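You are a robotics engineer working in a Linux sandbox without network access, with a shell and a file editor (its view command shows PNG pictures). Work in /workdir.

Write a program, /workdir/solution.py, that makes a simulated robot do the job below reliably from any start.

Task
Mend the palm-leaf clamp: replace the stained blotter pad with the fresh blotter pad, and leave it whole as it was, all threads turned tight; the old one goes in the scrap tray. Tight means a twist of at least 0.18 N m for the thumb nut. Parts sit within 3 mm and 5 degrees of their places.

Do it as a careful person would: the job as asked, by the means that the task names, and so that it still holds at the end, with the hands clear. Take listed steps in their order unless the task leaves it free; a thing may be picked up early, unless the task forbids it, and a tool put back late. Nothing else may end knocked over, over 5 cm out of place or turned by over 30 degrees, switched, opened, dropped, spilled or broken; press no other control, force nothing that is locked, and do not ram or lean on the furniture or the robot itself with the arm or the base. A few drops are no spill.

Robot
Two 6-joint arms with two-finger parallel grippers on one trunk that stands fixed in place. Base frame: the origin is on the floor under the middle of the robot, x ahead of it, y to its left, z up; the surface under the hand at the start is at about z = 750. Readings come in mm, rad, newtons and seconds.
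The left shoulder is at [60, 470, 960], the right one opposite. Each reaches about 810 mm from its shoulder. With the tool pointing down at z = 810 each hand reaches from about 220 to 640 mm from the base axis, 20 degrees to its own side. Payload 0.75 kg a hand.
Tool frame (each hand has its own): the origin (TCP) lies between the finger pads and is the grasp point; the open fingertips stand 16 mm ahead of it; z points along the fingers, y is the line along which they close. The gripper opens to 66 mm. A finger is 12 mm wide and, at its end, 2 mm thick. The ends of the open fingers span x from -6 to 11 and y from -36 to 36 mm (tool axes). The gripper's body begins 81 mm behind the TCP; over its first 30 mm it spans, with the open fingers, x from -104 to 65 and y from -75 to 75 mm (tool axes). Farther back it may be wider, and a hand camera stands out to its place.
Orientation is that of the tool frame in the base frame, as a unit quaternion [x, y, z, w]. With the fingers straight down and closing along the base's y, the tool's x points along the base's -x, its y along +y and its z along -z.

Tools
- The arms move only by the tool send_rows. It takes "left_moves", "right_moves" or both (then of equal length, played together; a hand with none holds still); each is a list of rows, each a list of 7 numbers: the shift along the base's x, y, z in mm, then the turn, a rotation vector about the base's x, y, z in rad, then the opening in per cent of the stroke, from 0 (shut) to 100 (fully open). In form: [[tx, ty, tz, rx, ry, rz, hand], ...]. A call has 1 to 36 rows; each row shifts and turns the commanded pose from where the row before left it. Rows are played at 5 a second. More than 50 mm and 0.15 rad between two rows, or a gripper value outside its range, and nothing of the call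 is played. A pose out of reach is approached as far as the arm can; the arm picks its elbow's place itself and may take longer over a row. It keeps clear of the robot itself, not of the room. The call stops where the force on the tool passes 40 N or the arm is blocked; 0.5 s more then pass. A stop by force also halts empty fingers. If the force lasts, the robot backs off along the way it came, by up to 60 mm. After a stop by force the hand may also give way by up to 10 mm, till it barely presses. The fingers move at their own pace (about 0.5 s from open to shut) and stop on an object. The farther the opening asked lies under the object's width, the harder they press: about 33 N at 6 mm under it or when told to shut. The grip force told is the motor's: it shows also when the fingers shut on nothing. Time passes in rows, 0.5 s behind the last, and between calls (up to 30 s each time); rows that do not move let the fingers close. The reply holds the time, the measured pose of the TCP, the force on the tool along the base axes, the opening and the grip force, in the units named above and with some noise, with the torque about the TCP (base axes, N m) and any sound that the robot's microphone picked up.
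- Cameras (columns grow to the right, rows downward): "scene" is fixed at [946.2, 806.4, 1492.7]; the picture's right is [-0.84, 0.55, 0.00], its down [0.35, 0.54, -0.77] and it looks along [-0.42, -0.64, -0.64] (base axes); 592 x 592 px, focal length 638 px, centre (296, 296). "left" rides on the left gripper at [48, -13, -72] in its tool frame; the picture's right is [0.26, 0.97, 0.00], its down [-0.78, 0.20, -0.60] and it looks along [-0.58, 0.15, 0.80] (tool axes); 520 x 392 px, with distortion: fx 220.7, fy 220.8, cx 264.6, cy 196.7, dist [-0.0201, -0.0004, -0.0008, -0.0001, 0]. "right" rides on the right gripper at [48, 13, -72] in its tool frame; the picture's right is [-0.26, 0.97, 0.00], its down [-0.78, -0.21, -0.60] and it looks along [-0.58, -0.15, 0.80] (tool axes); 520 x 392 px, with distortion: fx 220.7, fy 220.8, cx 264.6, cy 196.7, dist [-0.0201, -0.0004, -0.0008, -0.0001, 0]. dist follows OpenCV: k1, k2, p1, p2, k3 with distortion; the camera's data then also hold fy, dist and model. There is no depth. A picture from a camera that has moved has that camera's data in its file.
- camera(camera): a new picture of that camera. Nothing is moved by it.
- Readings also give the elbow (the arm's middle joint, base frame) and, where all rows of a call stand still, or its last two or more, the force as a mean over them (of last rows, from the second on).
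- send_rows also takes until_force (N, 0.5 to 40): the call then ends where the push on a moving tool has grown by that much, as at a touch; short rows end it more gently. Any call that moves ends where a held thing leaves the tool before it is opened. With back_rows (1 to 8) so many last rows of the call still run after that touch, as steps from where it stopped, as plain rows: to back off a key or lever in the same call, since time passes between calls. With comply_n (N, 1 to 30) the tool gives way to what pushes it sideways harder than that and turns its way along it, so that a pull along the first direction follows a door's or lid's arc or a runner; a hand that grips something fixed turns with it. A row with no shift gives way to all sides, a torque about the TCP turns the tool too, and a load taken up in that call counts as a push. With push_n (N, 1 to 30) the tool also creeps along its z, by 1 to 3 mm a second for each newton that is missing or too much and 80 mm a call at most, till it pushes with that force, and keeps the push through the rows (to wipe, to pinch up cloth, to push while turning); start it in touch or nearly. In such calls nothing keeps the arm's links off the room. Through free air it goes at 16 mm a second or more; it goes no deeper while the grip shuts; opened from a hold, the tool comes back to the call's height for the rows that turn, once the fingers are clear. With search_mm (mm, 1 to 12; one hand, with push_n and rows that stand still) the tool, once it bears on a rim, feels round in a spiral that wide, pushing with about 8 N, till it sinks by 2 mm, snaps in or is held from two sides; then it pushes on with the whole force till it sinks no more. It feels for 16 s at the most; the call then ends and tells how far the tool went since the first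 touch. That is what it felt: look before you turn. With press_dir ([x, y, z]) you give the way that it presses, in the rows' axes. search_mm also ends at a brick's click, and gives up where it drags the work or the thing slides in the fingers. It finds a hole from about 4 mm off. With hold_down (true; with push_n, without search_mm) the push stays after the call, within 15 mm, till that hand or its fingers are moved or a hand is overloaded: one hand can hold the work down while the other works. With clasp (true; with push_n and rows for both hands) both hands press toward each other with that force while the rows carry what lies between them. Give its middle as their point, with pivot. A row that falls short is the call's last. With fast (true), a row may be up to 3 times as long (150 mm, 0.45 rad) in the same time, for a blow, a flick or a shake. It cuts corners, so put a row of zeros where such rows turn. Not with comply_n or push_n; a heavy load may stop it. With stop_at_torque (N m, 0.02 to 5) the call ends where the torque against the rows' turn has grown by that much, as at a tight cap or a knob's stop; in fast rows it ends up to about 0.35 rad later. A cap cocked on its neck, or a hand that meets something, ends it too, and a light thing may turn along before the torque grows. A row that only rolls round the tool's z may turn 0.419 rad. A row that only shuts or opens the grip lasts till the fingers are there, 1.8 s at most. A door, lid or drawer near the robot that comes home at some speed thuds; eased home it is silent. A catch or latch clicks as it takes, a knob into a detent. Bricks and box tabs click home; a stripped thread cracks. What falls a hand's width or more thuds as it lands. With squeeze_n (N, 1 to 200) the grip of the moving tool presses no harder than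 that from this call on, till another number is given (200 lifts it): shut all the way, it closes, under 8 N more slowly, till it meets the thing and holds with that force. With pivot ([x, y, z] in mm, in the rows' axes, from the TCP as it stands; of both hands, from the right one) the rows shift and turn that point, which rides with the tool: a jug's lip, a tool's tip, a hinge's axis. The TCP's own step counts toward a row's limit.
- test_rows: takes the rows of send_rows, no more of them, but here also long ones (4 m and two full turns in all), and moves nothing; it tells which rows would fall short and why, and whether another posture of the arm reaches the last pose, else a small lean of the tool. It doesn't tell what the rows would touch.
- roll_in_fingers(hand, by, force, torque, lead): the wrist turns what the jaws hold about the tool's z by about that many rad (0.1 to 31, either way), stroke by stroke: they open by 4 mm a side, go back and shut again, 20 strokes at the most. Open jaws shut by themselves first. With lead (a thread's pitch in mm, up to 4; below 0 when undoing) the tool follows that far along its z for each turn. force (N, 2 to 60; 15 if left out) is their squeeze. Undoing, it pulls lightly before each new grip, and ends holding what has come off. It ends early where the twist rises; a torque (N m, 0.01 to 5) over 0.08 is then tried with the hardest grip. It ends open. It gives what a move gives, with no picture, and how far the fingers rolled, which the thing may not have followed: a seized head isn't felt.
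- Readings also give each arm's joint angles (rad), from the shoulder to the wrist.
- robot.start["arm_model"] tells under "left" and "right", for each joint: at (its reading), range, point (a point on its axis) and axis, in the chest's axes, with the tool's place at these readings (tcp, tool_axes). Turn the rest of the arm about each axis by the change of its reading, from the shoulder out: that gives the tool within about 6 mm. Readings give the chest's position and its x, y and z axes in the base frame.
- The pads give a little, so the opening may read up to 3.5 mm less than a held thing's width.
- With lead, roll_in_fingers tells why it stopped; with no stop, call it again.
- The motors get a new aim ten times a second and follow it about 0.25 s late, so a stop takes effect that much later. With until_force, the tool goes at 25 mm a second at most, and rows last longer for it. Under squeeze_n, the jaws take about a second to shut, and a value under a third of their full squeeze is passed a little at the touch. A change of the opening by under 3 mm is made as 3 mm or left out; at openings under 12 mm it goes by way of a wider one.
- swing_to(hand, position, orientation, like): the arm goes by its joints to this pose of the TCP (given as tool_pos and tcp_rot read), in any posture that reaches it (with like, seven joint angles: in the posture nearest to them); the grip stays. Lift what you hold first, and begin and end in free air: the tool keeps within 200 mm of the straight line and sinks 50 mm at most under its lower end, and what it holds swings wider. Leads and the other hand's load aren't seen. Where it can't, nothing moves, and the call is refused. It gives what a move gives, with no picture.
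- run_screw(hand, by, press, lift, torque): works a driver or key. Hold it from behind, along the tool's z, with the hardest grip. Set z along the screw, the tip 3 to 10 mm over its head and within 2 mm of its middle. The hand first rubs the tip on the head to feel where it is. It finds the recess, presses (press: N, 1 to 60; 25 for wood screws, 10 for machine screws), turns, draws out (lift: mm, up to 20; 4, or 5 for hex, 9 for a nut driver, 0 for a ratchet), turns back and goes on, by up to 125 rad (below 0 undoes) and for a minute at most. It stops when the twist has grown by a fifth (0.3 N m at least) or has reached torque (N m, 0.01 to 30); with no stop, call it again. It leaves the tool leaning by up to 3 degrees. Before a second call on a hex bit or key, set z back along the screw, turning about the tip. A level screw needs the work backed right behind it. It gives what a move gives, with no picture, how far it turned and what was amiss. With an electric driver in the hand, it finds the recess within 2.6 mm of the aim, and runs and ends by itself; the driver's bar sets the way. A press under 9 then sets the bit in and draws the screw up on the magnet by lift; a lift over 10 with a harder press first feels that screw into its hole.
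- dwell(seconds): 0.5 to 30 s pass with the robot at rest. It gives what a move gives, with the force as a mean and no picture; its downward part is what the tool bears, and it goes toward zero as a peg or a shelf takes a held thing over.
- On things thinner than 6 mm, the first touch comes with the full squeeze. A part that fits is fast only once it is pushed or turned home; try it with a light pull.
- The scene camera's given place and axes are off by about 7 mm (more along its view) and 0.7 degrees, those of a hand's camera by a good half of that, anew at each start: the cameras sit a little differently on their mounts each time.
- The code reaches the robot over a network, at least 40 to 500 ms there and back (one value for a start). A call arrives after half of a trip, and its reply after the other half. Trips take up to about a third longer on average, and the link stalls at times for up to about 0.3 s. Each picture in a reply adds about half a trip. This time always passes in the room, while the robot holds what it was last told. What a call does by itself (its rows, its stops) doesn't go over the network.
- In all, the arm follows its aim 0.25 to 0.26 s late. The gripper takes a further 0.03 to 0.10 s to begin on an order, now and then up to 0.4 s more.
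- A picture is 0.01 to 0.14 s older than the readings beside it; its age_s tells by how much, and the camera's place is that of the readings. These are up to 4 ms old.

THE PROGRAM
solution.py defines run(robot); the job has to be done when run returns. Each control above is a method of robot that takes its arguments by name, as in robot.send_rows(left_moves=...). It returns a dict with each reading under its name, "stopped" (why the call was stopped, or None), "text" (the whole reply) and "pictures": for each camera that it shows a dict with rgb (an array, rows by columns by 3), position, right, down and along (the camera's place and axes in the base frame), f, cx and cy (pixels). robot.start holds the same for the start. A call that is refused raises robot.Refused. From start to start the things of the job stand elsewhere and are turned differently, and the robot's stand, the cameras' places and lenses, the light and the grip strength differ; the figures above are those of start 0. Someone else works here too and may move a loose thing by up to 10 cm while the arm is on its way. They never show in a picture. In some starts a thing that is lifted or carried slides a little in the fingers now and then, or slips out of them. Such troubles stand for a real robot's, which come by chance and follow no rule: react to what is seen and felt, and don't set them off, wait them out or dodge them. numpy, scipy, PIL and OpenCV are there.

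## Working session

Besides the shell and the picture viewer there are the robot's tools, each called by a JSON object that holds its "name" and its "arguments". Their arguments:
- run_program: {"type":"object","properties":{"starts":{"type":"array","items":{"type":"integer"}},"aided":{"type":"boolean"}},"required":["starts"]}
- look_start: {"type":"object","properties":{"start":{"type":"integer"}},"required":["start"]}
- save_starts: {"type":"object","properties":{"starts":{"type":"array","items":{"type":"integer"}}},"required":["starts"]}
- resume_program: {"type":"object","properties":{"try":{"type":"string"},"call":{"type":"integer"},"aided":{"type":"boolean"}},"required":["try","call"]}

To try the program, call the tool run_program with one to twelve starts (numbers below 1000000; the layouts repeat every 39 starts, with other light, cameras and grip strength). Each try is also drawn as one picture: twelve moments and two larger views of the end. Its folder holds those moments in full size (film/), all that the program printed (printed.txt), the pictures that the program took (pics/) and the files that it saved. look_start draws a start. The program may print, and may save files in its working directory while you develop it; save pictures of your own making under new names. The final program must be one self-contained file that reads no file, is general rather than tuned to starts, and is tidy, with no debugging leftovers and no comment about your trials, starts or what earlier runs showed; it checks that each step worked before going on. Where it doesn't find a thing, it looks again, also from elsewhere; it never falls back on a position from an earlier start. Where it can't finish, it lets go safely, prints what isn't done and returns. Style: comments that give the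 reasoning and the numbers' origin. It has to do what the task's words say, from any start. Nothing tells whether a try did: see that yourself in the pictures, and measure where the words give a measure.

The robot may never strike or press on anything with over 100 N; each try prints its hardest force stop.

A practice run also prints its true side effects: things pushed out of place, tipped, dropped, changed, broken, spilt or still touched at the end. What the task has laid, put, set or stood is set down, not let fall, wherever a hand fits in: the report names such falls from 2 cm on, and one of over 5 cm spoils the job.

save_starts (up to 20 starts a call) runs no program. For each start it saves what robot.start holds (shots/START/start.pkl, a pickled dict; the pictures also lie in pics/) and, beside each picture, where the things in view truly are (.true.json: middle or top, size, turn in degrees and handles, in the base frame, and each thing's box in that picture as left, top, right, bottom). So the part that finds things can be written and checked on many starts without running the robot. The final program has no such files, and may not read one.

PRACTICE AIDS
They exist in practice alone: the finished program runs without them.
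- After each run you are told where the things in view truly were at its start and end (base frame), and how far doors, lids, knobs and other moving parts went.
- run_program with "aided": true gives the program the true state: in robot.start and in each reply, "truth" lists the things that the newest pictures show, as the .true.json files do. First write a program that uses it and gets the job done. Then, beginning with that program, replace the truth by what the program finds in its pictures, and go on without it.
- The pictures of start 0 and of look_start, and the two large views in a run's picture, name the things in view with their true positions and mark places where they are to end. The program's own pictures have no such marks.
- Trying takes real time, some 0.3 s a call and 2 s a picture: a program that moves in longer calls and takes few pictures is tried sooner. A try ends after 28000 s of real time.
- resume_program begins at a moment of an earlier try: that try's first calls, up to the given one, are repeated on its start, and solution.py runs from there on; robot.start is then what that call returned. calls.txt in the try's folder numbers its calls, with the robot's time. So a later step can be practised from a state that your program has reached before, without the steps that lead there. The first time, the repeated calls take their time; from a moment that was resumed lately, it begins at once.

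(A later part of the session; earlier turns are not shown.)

{"name": "resume_program", "arguments": {"try": "020_start0", "call": 461, "aided": true}}

```text
start 0: the program ran to its end; ended at 1476 s after 265 calls; force stops 0; side effects: none; picture: runs/021_start0/film.png
truly, at the start (base frame, mm): blotter pad middle [410.0, 65.0, 770.0], turned -90.0 degrees; dark leaf bundle middle [410.0, 65.0, 781.0], turned -90.0 degrees; fresh blotter pad middle [494.0, -174.0, 755.0], turned -91.0 degrees; pale leaf bundle middle [410.0, 65.0, 804.0], turned -90.0 degrees; blotter pad middle [410.0, 65.0, 816.0], turned -90.0 degrees; clamp board middle [410.0, 65.0, 829.0], turned -90.0 degrees; thumb nut middle [410.0, 130.0, 845.0], turned -90.0 degrees; thumb nut middle [410.0, 0.0, 845.0], turned -90.0 degrees; stained blotter pad middle [410.0, 65.0, 793.0], turned -90.0 degrees; scrap top [380.0, -275.0, 754.0], turned -90.0 degrees; clamp bed middle [410.0, 65.0, 797.0], turned -90.0 degrees; leaflet middle [428.0, 453.0, 883.0], turned -91.0 degrees; scrap tray middle [380.0, -275.0, 761.0], turned -90.0 degrees; fanned book middle [680.0, -12.0, 853.0], turned -71.0 degrees; toppled book middle [718.0, 175.0, 765.0], turned -174.0 degrees
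truly, at the end (base frame, mm): blotter pad middle [408.0, 68.0, 770.0], turned -90.0 degrees; dark leaf bundle middle [408.0, 68.0, 781.0], turned -90.0 degrees; fresh blotter pad middle [407.0, 68.0, 793.0], turned -90.0 degrees; pale leaf bundle middle [407.0, 67.0, 804.0], turned -90.0 degrees; blotter pad middle [408.0, 68.0, 816.0], turned -90.0 degrees; clamp board middle [407.0, 67.0, 829.0], turned -90.0 degrees; thumb nut middle [408.0, 133.0, 845.0], turned 96.0 degrees; thumb nut middle [408.0, 3.0, 845.0], turned 157.0 degrees; stained blotter pad middle [379.0, -278.0, 759.0], turned -90.0 degrees; scrap top [380.0, -275.0, 754.0], turned -90.0 degrees; leaflet middle [428.0, 453.0, 883.0], turned -91.0 degrees; scrap tray middle [380.0, -275.0, 761.0], turned -90.0 degrees; clamp bed middle [408.0, 68.0, 797.0], turned -90.0 degrees
45.0], 96.0, 0), ([408.0, 2.0, 845.0], 103.0, 0), ([408.0, 67.0, 797.0], -90.0, 0)]
     sweep [ 0.4 -0.5 -0.9] [0.1 0.1 0.1] F [-8.3, 12.5, 0.0] Mz -0.01 gap 50.2
     sweep [ 0.3 -0.3 -1.1] [ 0.1 -0.6  0.8] F [-1.6, 1.4, -0.1] Mz 0.02 gap 25.1
   NOTE screwed 4.5 [399.8  -0.2 859.7] [([408.0, 132.0, 845.0], 96.0, 0), ([408.0, 2.0, 845.0], 14.0, 0), ([408.0, 67.0, 797.0], -90.0, 0)]
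     sweep [-1.2 -0.1 -0.3] [-0.  -0.1  0. ] F [-9.5, 12.7, -1.0] Mz 0.01 gap 49.2
     sweep [ 0.6  0.9 -0.4] [ 0.2 -0.1  0.4] F [-9.3, 12.3, 0.0] Mz 0.05 gap 25.1
   NOTE screwed 4.75 [400.1   1.  860.2] [([408.0, 132.0, 845.0], 96.0, 0), ([408.0, 2.0, 845.0], -76.0, 0), ([408.0, 67.0, 797.0], -90.0, 0)]
     sweep [-0.   1.2 -0.6] [0.1 0.1 0. ] F [-8.9, 12.5, -0.7] Mz 0.01 gap 50.2
  #713 see l right nut  [(58, 0.97)] OK [399.3  -0.6 838.2] -0.0 true [408.0, 2.0, 845.0] -76.0 0 err [ 0.58  0.11 -0.48  0.08  1.58 -0.03] 0.1s
     sweep [ 0.4 -0.  -1.1] [ 0.3 -0.2  1.3] F [-9.6, 11.8, 0.8] Mz 0.14 gap 25.1
   NOTE screwed 5.0 [399.8   0.2 859.5] [([408.0, 132.0, 845.0], 96.0, 0), ([408.0, 2.0, 845.0], -165.0, 0), ([408.0, 67.0, 797.0], -90.0, 0)]
     sweep [ 0.3  0.7 -0.4] [-0.  -0.   0.1] F [-8.9, 12.6, -0.5] Mz 0.03 gap 49.2
   STOP stopped in row 13 (left hand): the torque grew by the amount asked; the commanded pose is now the measured one
     sweep [-0.9 -0.1 -0.5] [-0.4  0.1 52.4] F [0.4, -1.3, -0.3] Mz -0.17 gap 25.1
   NOTE screwed 5.25 [398.5   0.2 859.9] [([408.0, 133.0, 845.0], 96.0, 0), ([408.0, 3.0, 845.0], 157.0, 0), ([408.0, 68.0, 797.0], -90.0, 0)]
t: 1462.5
left_tool_pos: [405.5, 0.9, 858.9]
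left_tcp_rot: [0.391, 0.919, -0.024, 0.049]
left_ft_force: [0.4, -1.3, -0.3]
left_moment: [-0.03, 0.15, -0.17]
left_finger_gap: 25.1
left_grip_force: 29.9
left_joint angles: [0.939, 0.855, 0.0, 0.897, -0.01, 1.279, 0.134]
left_elbow: [216.9, 255.8, 1111.9]
right_tool_pos: [225.6, -332.2, 993.4]
right_tcp_rot: [-0.352, 0.936, 0.011, 0.007]
right_ft_force: [0.2, -0.1, 0.0]
right_moment: [0.0, -0.01, 0.0]
right_finger_gap: 66.0
right_grip_force: 0.0
right_joint angles: [0.677, -0.468, 0.0, 2.244, 0.017, 1.346, -0.045]
right_elbow: [-4.0, -521.0, 1255.2]
left joints allow a turn about the tool's z of: [3.142, -2.793]
chest position: [-0.1, -0.1, 959.9]
chest axes: [[1.0, 0.0, 0.0], [0.0, 1.0, 0.0], [0.0, 0.0, 1.0]]
stopped in row 13 (left hand): the torque grew by the amount asked; the commanded pose is now the measured one
=== #723 t=1467.1 STEP check the clamp
END 1475.7
```

```bash
cd /workdir && sed -e 's/, (\[316.0, 82.0, 758.0\], -158.0, 0)//' runs/021_start0/printed.txt | cut -c1-190 | head -150
```

```text
=== #461 t=None STEP screw the left nut tight
#461 t=None screw_on ['left', 'left nut']
#461 t=None sight_posts ['left']
  #463 see l clamp  [(315, 0.77)] OK [401.4  62.2 750. ] 90.9 true [410.0, 66.0, 797.0] -90.0 0 err [ 0.55  0.13 -0.47  0.29  1.55  0.11] 0.6s
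     posts [-0.7 -0.2  0. ] [401.6  61.5] 90.87
  #465 see l clamp  [(321, 0.88)] OK [401.3  62.2 750. ] 90.9 true [410.0, 66.0, 797.0] -90.0 0 err [ 0.55  0.08 -0.44  0.38  1.65  0.11] 0.5s
     posts [ 0.  -0.4  0. ] [401.7  62.2] 90.94
  #467 see l left nut  [(60, 1.0)] OK [302.4 125.7 752.2] -89.3 true [311.0, 127.0, 758.0] 157.0 0 err [ 0.55  0.09 -0.44  0.38  1.65  0.11] 0.0s
     down 0 [ 0.4 -1.2 -1.7] [-0.1  0.   0.2] F [0.8, 0.3, 2.9] r 421
     down 0 [ 0.4  0.3 -0.2] [-0.2 -0.3 -0.3] F [0.9, -1.4, 2.6] r 421
  #470 see l left nut  [(60, 1.0)] OK [303.  125.5 751.1] -89.3 true [311.0, 127.0, 758.0] 157.0 0 err [ 0.55  0.1  -0.44  0.37  1.66  0.11] 0.0s
     down 6 [ 0.2 -0.   0.2] [0.1 0.3 0.3] F [0.6, -1.6, 3.8] r 422
  #475 hold left nut [(37, 0.93)] gap 25.1 moved [1.2 0.1 0. ] [0.1 0.1 0. ] at [302.4 124.5 783.8] tilt [ 0.2 -0.4] true [310.0, 127.0, 783.0] 157.0 0
  #477 hold left nut [(36, 0.88)] gap 25.1 moved [ 0.4  0.1 -0.8] [-0.   0.1 -0. ] at [402.6 127.8 869.7] tilt [ 0.2 -0.9] true [411.0, 132.0, 869.0] -113.0 1
     down 0 [ 0.  -0.  -0.1] [-0.1  0.   0.1] F [1.8, -1.4, 3.4] r 494
     down 7 [0.  0.1 2.8] [-0.2  0.   0.2] F [0.3, 0.0, 8.9] r 494
   NOTE nut down [398.8 127.2 864.9] [([410.0, 131.0, 850.0], -113.0, 0), ([410.0, 66.0, 797.0], -90.0, 0)]
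     sweep [ 3.2 -0.2  2.3] [-0.6 -0.8  0.8] F [3.9, -1.6, -4.2] Mz 0.01 gap 25.1
   NOTE first [403.9 127.1 864.8] [([409.0, 131.0, 850.0], 67.0, 0), ([409.0, 66.0, 797.0], -90.0, 0)]
   PULL [ 0.   0.1 -0. ] [4.5, -4.4, -16.0]
   NOTE pulled [403.9 127.2 864.8] [([409.0, 131.0, 850.0], 68.0, 0), ([409.0, 66.0, 797.0], -90.0, 0)]
     sweep [-0.3 -0.3  2.4] [-0.4  0.  -0.2] F [-6.7, 5.6, -1.0] Mz -0.04 gap 50.2
     sweep [ 1.1 -0.3  2. ] [-0.2 -0.4  0.8] F [4.4, -5.1, 6.3] Mz 0.02 gap 25.1
   NOTE screwed 0.5 [401.8 126.9 865.4] [([409.0, 131.0, 849.0], -112.0, 0), ([409.0, 66.0, 797.0], -90.0, 0)]
     sweep [ 0.5 -0.7  3.7] [-0.3 -0.2 -0.1] F [-2.1, 2.5, 1.6] Mz 0.03 gap 49.2
  #494 see l left nut  [(58, 0.97)] OK [400.5 127.3 841.5] -0.0 true [409.0, 131.0, 849.0] -112.0 0 err [ 0.55  0.08 -0.44  0.37  1.65  0.11] 0.0s
     sweep [-0.2 -0.3  2.1] [ 0.2 -0.2  0.5] F [-3.7, 3.2, 4.3] Mz 0.02 gap 25.1
   NOTE screwed 1.0 [400.3 127.  865.6] [([409.0, 131.0, 848.0], 67.0, 0), ([409.0, 66.0, 797.0], -90.0, 0)]
     sweep [-0.1 -0.3  1.5] [-0.1  0.1 -0.4] F [-2.4, 0.9, 1.3] Mz 0.0 gap 50.2
     sweep [ 0.5 -0.1  0.9] [ 0.2 -0.2  0.8] F [-2.9, 3.1, 2.5] Mz -0.01 gap 25.1
   NOTE screwed 1.5 [401.  127.2 863.9] [([409.0, 131.0, 848.0], -112.0, 0), ([409.0, 66.0, 797.0], -90.0, 0)]
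     sweep [ 1.  -1.1  1.1] [-0.3 -0.3  0.1] F [1.9, -1.1, 2.4] Mz -0.04 gap 49.2
  #505 see l left nut  [(58, 0.97)] OK [400.5 127.4 841. ] -0.0 true [409.0, 131.0, 848.0] -112.0 0 err [ 0.55  0.08 -0.44  0.37  1.64  0.11] 0.0s
     sweep [-0.4 -0.3 -0.7] [ 0.3 -0.3  0.9] F [2.0, -0.8, 3.2] Mz 0.05 gap 25.1
   NOTE screwed 2.0 [400.2 127.1 862.3] [([409.0, 131.0, 847.0], 68.0, 0), ([409.0, 66.0, 797.0], -90.0, 0)]
     sweep [-0.7  0.4 -0.2] [0.2 0.1 0.1] F [-2.9, 2.9, 1.0] Mz -0.03 gap 50.2
     sweep [ 1.7  0.1 -0.8] [ 0.1 -0.4  0.9] F [1.2, -1.4, 2.0] Mz 0.07 gap 25.1
   NOTE screwed 2.5 [402.3 127.6 861.7] [([409.0, 131.0, 847.0], -112.0, 0), ([409.0, 66.0, 797.0], -90.0, 0)]
     sweep [ 0.9 -0.5 -1.3] [-0.  -0.1 -0.1] F [3.1, -3.9, 1.6] Mz 0.0 gap 49.2
  #516 see l left nut  [(52, 0.87)] OK [400.4 127.8 839.7] -0.0 true [409.0, 131.0, 847.0] -112.0 0 err [ 0.55  0.08 -0.45  0.36  1.64  0.11] 0.1s
     sweep [ 0.9 -0.3 -1.6] [ 0.1 -0.3  0.9] F [1.8, -2.0, -0.5] Mz 0.04 gap 25.1
   NOTE screwed 3.0 [401.3 127.5 860.1] [([409.0, 131.0, 846.0], 68.0, 0), ([409.0, 66.0, 797.0], -90.0, 0)]
     sweep [-0.8  0.7 -2.1] [0.2 0.2 0.2] F [-4.5, 5.2, -0.5] Mz 0.07 gap 50.2
     sweep [ 2.1 -0.  -2.5] [-0.2 -0.6  0.8] F [6.1, -5.1, -3.3] Mz 0.04 gap 25.1
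   NOTE screwed 3.5 [402.5 127.7 858.7] [([409.0, 132.0, 846.0], -112.0, 0), ([409.0, 67.0, 797.0], -90.0, 0)]
     sweep [ 0.3  1.  -1.5] [ 0.2 -0.1  0.1] F [-0.8, 2.4, -0.3] Mz -0.02 gap 49.2
  #527 see l left nut  [(54, 0.9)] OK [400.6 128.  838.9] -0.0 true [409.0, 132.0, 846.0] -112.0 0 err [ 0.55  0.08 -0.45  0.35  1.63  0.11] 0.1s
     sweep [ 1.1 -0.2 -2.2] [-0.1 -0.3  0.7] F [1.2, 0.4, -0.4] Mz 0.01 gap 25.1
   NOTE screwed 4.0 [401.7 127.8 858.7] [([409.0, 132.0, 845.0], 68.0, 0), ([409.0, 67.0, 797.0], -90.0, 0)]
     sweep [-1.   0.4 -1.2] [0.2 0.2 0.1] F [0.3, -1.4, -0.1] Mz -0.01 gap 50.2
     sweep [-1.2  0.2 -1.4] [0.1 0.2 0.4] F [-5.0, 5.4, 0.6] Mz 0.05 gap 25.1
     sweep [-1.2  0.5 -1.2] [0.2 0.4 0.6] F [-4.8, 5.5, -0.3] Mz 0.05 gap 25.1
     sweep [-1.   0.8 -1.2] [0.1 0.4 0.7] F [-5.8, 4.4, 0.4] Mz 0.08 gap 25.1
     sweep [-0.7  1.  -1.3] [0.2 0.3 0.7] F [1.6, -1.1, 1.0] Mz 0.07 gap 25.1
     sweep [-0.6  1.1 -1.3] [0.2 0.3 0.5] F [-5.7, 4.9, 0.4] Mz 0.09 gap 25.1
     sweep [-0.3  1.2 -1.3] [0.3 0.3 0.7] F [-5.8, 6.0, -0.2] Mz 0.06 gap 25.1
     sweep [ 0.1  1.5 -1.5] [0.3 0.3 0.8] F [-5.5, 5.8, 0.0] Mz 0.08 gap 25.1
     sweep [ 0.5  1.5 -1.5] [0.3 0.1 0.8] F [2.0, -0.9, 1.6] Mz 0.08 gap 25.1
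     sweep [ 0.6  1.5 -1.6] [0.3 0.1 0.6] F [-0.7, 1.3, 0.4] Mz 0.07 gap 25.1
     sweep [ 1.   1.4 -1.6] [ 0.4 -0.1  1. ] F [-0.2, 2.3, -0.8] Mz 0.02 gap 25.1
     sweep [ 1.4  1.  -1.6] [ 0.3 -0.2  0.8] F [2.4, -1.2, -0.3] Mz 0.06 gap 25.1
     sweep [ 1.6  0.8 -1.6] [ 0.3 -0.2  0.8] F [2.0, -1.9, -0.7] Mz 0.06 gap 25.1
     sweep [ 1.8  0.6 -1.6] [ 0.2 -0.4  0.7] F [2.0, -1.6, -1.5] Mz 0.1 gap 25.1
     sweep [ 1.9  0.4 -1.6] [ 0.1 -0.3  0.5] F [1.9, -1.9, 0.3] Mz 0.05 gap 25.1
     sweep [ 2.   0.1 -1.7] [-0.1 -0.5  0.5] F [4.9, -5.4, 1.6] Mz 0.03 gap 25.1
     sweep [ 1.8 -0.3 -1.8] [-0.1 -0.5  0.7] F [5.0, -5.6, 2.1] Mz 0.02 gap 25.1
   NOTE screwed 4.5 [402.4 127.7 858.6] [([409.0, 132.0, 845.0], -112.0, 0), ([409.0, 67.0, 797.0], -90.0, 0)]
     sweep [-0.5  0.3 -0.6] [0.1 0.1 0.1] F [0.9, 0.9, -0.6] Mz 0.0 gap 49.2
  #553 see l left nut  [(57, 0.95)] OK [400.3 128.1 838. ] -0.0 true [409.0, 132.0, 845.0] -112.0 0 err [ 0.55  0.07 -0.45  0.34  1.63  0.11] 0.1s
     sweep [-0.2  0.1 -0.7] [0.  0.2 0.9] F [-1.6, 2.0, 0.7] Mz 0.06 gap 25.1
     sweep [-0.2  0.3 -0.7] [0.  0.2 0.5] F [-0.9, 2.5, -0.1] Mz 0.1 gap 25.1
     sweep [-0.1  0.4 -0.8] [0.  0.2 0.8] F [-2.3, 2.5, 0.2] Mz 0.13 gap 25.1
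     sweep [ 0.   0.5 -0.8] [0.  0.1 1. ] F [-1.9, 1.9, 0.1] Mz 0.11 gap 25.1
     sweep [ 0.1  0.6 -0.8] [0.1 0.2 1. ] F [-2.2, 2.0, 0.3] Mz 0.17 gap 25.1
     sweep [ 0.2  0.6 -0.8] [0.1 0.2 1.2] F [-1.4, 1.6, -0.1] Mz 0.19 gap 25.1
     sweep [ 0.3  0.7 -0.9] [0.  0.3 1.5] F [-1.2, 2.0, 0.1] Mz 0.21 gap 25.1
     sweep [ 0.6  0.7 -0.9] [0.2 0.1 1.8] F [-1.5, 1.0, 0.0] Mz 0.24 gap 25.1
     sweep [ 0.8  0.8 -0.9] [0.2 0.1 2. ] F [-1.1, 2.0, 0.3] Mz 0.28 gap 25.1
     sweep [ 1.   0.8 -0.9] [0.2 0.1 2.3] F [3.1, -2.2, 0.6] Mz 0.33 gap 25.1
     sweep [ 1.2  0.7 -1. ] [ 0.1 -0.   2.7] F [3.1, -2.7, 0.5] Mz 0.41 gap 25.1
     sweep [ 1.5  0.7 -1. ] [ 0.1 -0.   2.7] F [2.7, -2.2, -0.4] Mz 0.38 gap 25.1
     sweep [ 1.5  0.8 -1. ] [0.  0.1 2.8] F [3.0, -2.6, 0.1] Mz 0.42 gap 25.4
     sweep [ 2.   0.8 -1. ] [-0.1 -0.1  2.9] F [6.3, -5.3, -0.6] Mz 0.4 gap 25.4
     sweep [ 5.  1. -1.] [-0.3 -0.5  1.6] F [9.5, -8.4, 0.1] Mz 0.13 gap 25.7
     sweep [ 6.7 -0.4 -0.7] [-0.8 -1.   1.7] F [8.2, -7.3, 0.3] Mz 0.15 gap 24.4
   NOTE screwed 5.0 [407.1 127.6 859.3] [([408.0, 132.0, 845.0], 98.0, 0), ([409.0, 67.0, 797.0], -90.0, 0)]
     sweep [ 0.1 -0.8 -0.6] [-0.   0.1 -0.3] F [-3.6, 4.1, -0.5] Mz -0.04 gap 49.5
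     sweep [-0.7  0.3 -0.7] [0.1 0.2 1. ] F [-1.1, 0.9, -0.1] Mz 0.1 gap 25.4
     sweep [-0.8  0.2 -0.7] [0.1 0.4 3.1] F [-5.8, 5.4, 0.7] Mz 0.47 gap 25.4
   NOTE screwed 5.5 [399.6 128.2 858.8] [([409.0, 132.0, 845.0], 97.0, 0), ([409.0, 67.0, 797.0], -90.0, 0)]
t: 1144.0
left_tool_pos: [405.9, 130.0, 857.3]
left_tcp_rot: [0.166, 0.986, -0.004, 0.007]
left_ft_force: [-5.8, 5.4, 0.7]
left_moment: [-0.18, -0.19, 0.47]
left_finger_gap: 25.4
left_grip_force: 29.8
left_joint angles: [0.777, 0.559, 0.0, 1.443, -0.002, 1.124, 0.443]
left_elbow: [209.2, 323.0, 1183.0]
right_tool_pos: [225.6, -332.2, 993.4]
right_tcp_rot: [-0.351, 0.936, 0.011, 0.007]
right_ft_force: [0.8, -0.4, -1.1]
right_moment: [0.03, 0.01, 0.0]
right_finger_gap: 66.0
right_grip_force: 0.0
right_joint angles: [0.677, -0.468, 0.0, 2.244, 0.017, 1.346, -0.045]
right_elbow: [-4.0, -521.0, 1255.2]
left joints allow a turn about the tool's z of: [3.316, -2.618]
chest position: [-0.1, -0.1, 959.9]
chest axes: [[1.0, 0.0, 0.0], [0.0, 1.0, 0.0], [0.0, 0.0, 1.0]]
=== #579 t=1148.2 STEP screw the right nut tight
#579 t=1148.2 screw_on ['left', 'right nut']
#579 t=1148.2 sight_posts ['left']
  #581 see l clamp  [(353, 0.84)] OK [396.8  62.9 750. ] 91.0 true [409.0, 67.0, 797.0] -90.0 0 err [ 0.56  0.11 -0.46  0.21  1.6   0.06] 0.9s
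     posts [ 1.2 -1.3  0. ] [398.1  64.1] 91.02
  #583 see l clamp  [(303, 0.73)] OK [397.4  63.8 750. ] 91.0 true [409.0, 67.0, 797.0] -90.0 0 err [ 0.57  0.11 -0.47  0.13  1.6  -0.02] 0.7s
     posts [ 0.  -1.6  0. ] [399.   63.8] 90.97
  #585 see l right nut  [(60, 1.0)] OK [307.   80.3 752.1] -80.8 true [316.0, 82.0, 758.0] -158.0 0 err [ 0.57  0.12 -0.46  0.13  1.6  -0.02] 0.1s
     down 0 [ 0.5  3.3 -2.4] [0.2 0.1 0.3] F [1.4, -1.4, 4.4] r 447
     down 0 [-0.8  2.1 -1.5] [0.2 0.3 0.1] F [-0.4, 0.9, 3.1] r 447
     down 0 [ 0.9 -0.6  0.9] [ 0.1 -0.2 -0.1] F [0.9, -0.7, 4.1] r 447
     down 0 [ 0.2  0.3 -0.7] [ 0.1 -0.2 -0.1] F [1.0, -1.3, 2.9] r 447
  #590 see l right nut  [(60, 1.0)] OK [307.5  79.6 751.1] -80.8 true [316.0, 82.0, 758.0] -158.0 0 err [ 0.57  0.13 -0.46  0.13  1.6  -0.04] 0.1s
     down 6 [-0.7 -0.3  0.8] [0.1 0.  0. ] F [0.3, -0.4, 3.5] r 448
  #595 hold right nut [(40, 1.0)] gap 25.1 moved [ 0.7 -0.1  0.2] [ 0.3 -0.1  0. ] at [306.2  79.2 782.3] tilt [ 0.1 -0.5] true [314.0, 82.0, 781.0] -158.0 1
  #597 hold right nut [(35, 0.88)] gap 25.1 moved [ 0.2  0.1 -0.5] [ 0.2  0.  -0. ] at [401.9  -0.4 868.3] tilt [ 0.4 -0.5] true [411.0, 2.0, 867.0] -77.0 1
     down 0 [-1.3 -1.8 -1.3] [0.1 0.  0. ] F [2.1, -0.5, 2.8] r 578
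     down 0 [-2.1 -0.8 -0. ] [-0.   0.1  0. ] F [-3.6, 4.7, 1.1] r 578
     down 0 [ 0.8 -0.5  0.7] [-0.   0.1  0.3] F [-0.1, -0.3, 2.7] r 578
     down 0 [-1.1  0.2 -1.5] [0.3 0.1 0.2] F [0.1, 0.4, 2.1] r 578
     down 0 [ 0.1 -1.   2.7] [-0.2 -0.3 -0.2] F [1.1, -1.1, 2.0] r 578
     down 0 [-1.3  1.  -1.1] [-0.   0.2 -0.2] F [-0.2, 0.6, 2.1] r 578
     down 7 [ 0.2 -0.   3.2] [-0.  -0.1  0. ] F [3.7, -3.1, 10.3] r 578
   NOTE nut down [398.2  -1.  866.2] [([409.0, 132.0, 845.0], 96.0, 0), ([409.0, 2.0, 850.0], -77.0, 0), ([409.0, 67.0, 797.0], -90.0, 0)]
     sweep [0.8 0.9 3. ] [ 0.4 -0.3  0.7] F [-11.1, 15.2, 3.8] Mz 0.04 gap 25.1
   NOTE first [401.1   0.6 866. ] [([409.0, 132.0, 845.0], 96.0, 0), ([409.0, 2.0, 850.0], -166.0, 0), ([409.0, 67.0, 797.0], -90.0, 0)]
   PULL [-1.4   0.05  0.54] [2.5, -3.1, -11.7]
   NOTE pulled [399.7   0.6 866.5] [([408.0, 132.0, 845.0], 96.0, 0), ([409.0, 2.0, 850.0], -166.0, 0), ([409.0, 67.0, 797.0], -90.0, 0)]
     sweep [ 1.  -0.5  1.4] [ 0.1 -0.1  0. ] F [-8.9, 13.0, -0.8] Mz -0.03 gap 49.2
     sweep [-0.8 -1.6  1.3] [-0.  -0.5  0.6] F [-10.0, 10.9, 0.7] Mz 0.06 gap 25.1
   NOTE screwed 0.25 [399.5  -1.9 865.5] [([408.0, 132.0, 845.0], 96.0, 0), ([409.0, 2.0, 849.0], 104.0, 0), ([409.0, 67.0, 797.0], -90.0, 0)]
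     sweep [1.  0.2 2.2] [ 0.1 -0.1  0.1] F [-9.5, 12.4, -1.5] Mz -0.04 gap 50.2
     sweep [-0.8 -1.7  2.3] [-0.3 -0.6  0.4] F [-8.9, 11.4, 0.1] Mz 0.05 gap 25.1
   NOTE screwed 0.5 [399.5  -2.  866.2] [([408.0, 132.0, 845.0], 96.0, 0), ([409.0, 2.0, 849.0], 14.0, 0), ([409.0, 67.0, 797.0], -90.0, 0)]
     sweep [-0.1 -0.4  0.9] [-0.2 -0.2  0. ] F [-8.6, 12.9, -1.2] Mz -0.01 gap 49.2
     sweep [-0.5 -0.9  0.9] [ 0.2 -0.2  0.2] F [-8.9, 10.2, 0.1] Mz 0.05 gap 25.1
   NOTE screwed 0.75 [399.8  -1.2 864.6] [([408.0, 132.0, 845.0], 96.0, 0), ([409.0, 2.0, 849.0], -76.0, 0), ([409.0, 67.0, 797.0], -90.0, 0)]
     sweep [ 0.4 -0.2 -0.4] [0.2 0.  0. ] F [-8.0, 11.5, -0.3] Mz 0.01 gap 50.2
  #629 see l right nut  [(60, 1.0)] OK [399.2  -0.9 841.8] -0.0 true [409.0, 2.0, 849.0] -76.0 0 err [ 0.57  0.12 -0.47  0.12  1.59 -0.02] 0.1s
     sweep [ 0.1 -1.3 -1.6] [-0.2 -0.7  0.7] F [-7.7, 9.6, -0.5] Mz 0.05 gap 25.1
```

View /workdir/runs/021_start0/film.png

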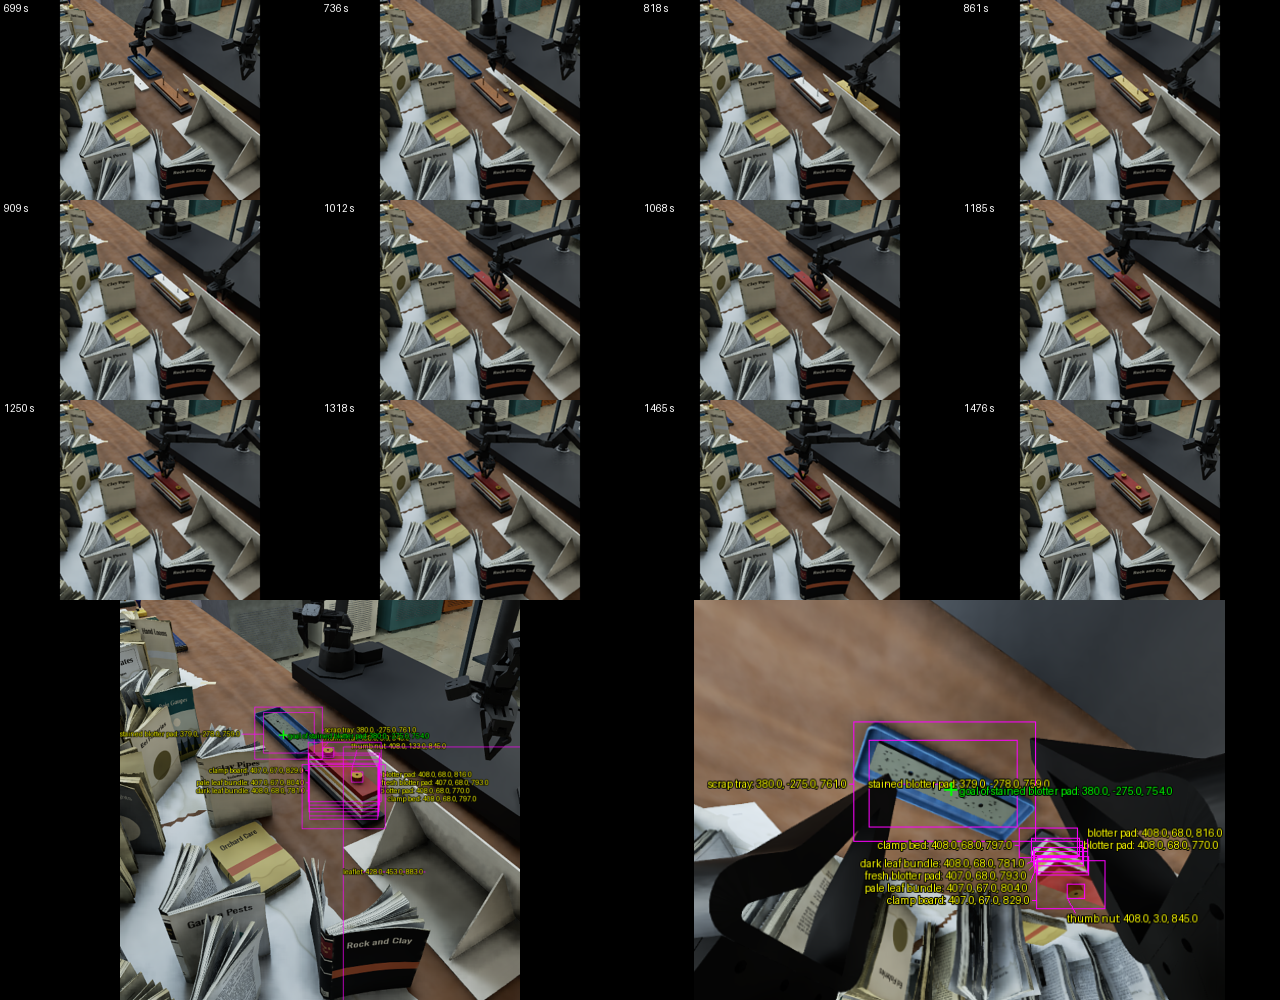

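```bash
cd /workdir
grep -c SOUND runs/021_start0/printed.txt; tail -5 runs/021_start0/calls.txt; ls -la --time-style=full-iso runs/021_start0 | head; nproc
```

```text
0
722 1465.0 s send_rows
723 1467.1 s send_rows
724 1468.9 s send_rows
725 1470.1 s swing_to
726 1475.7 s send_rows
total 7740
drwxr-xr-x  4 agent agent    4096 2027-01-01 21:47:02.042891547 +0000 .
drwxr-xr-x 22 agent agent    4096 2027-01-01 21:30:00.690848468 +0000 ..
-rw-r--r--  1 agent agent   15565 1970-01-01 00:00:00.000000000 +0000 calls.txt
-rw-r--r--  1 agent agent   27617 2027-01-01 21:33:17.092986965 +0000 ck_461.pkl
-rw-r--r--  1 agent agent   27499 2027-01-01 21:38:51.382870852 +0000 ck_579.pkl
-rw-r--r--  1 agent agent   27439 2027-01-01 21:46:28.472710023 +0000 ck_723.pkl
drwxr-xr-x  2 agent agent    4096 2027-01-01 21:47:01.918891542 +0000 film
-rw-r--r--  1 agent agent 1198184 1970-01-01 00:00:00.000000000 +0000 film.png
-rw-r--r--  1 agent agent 6498580 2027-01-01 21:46:33.366890337 +0000 log.pkl
2
```

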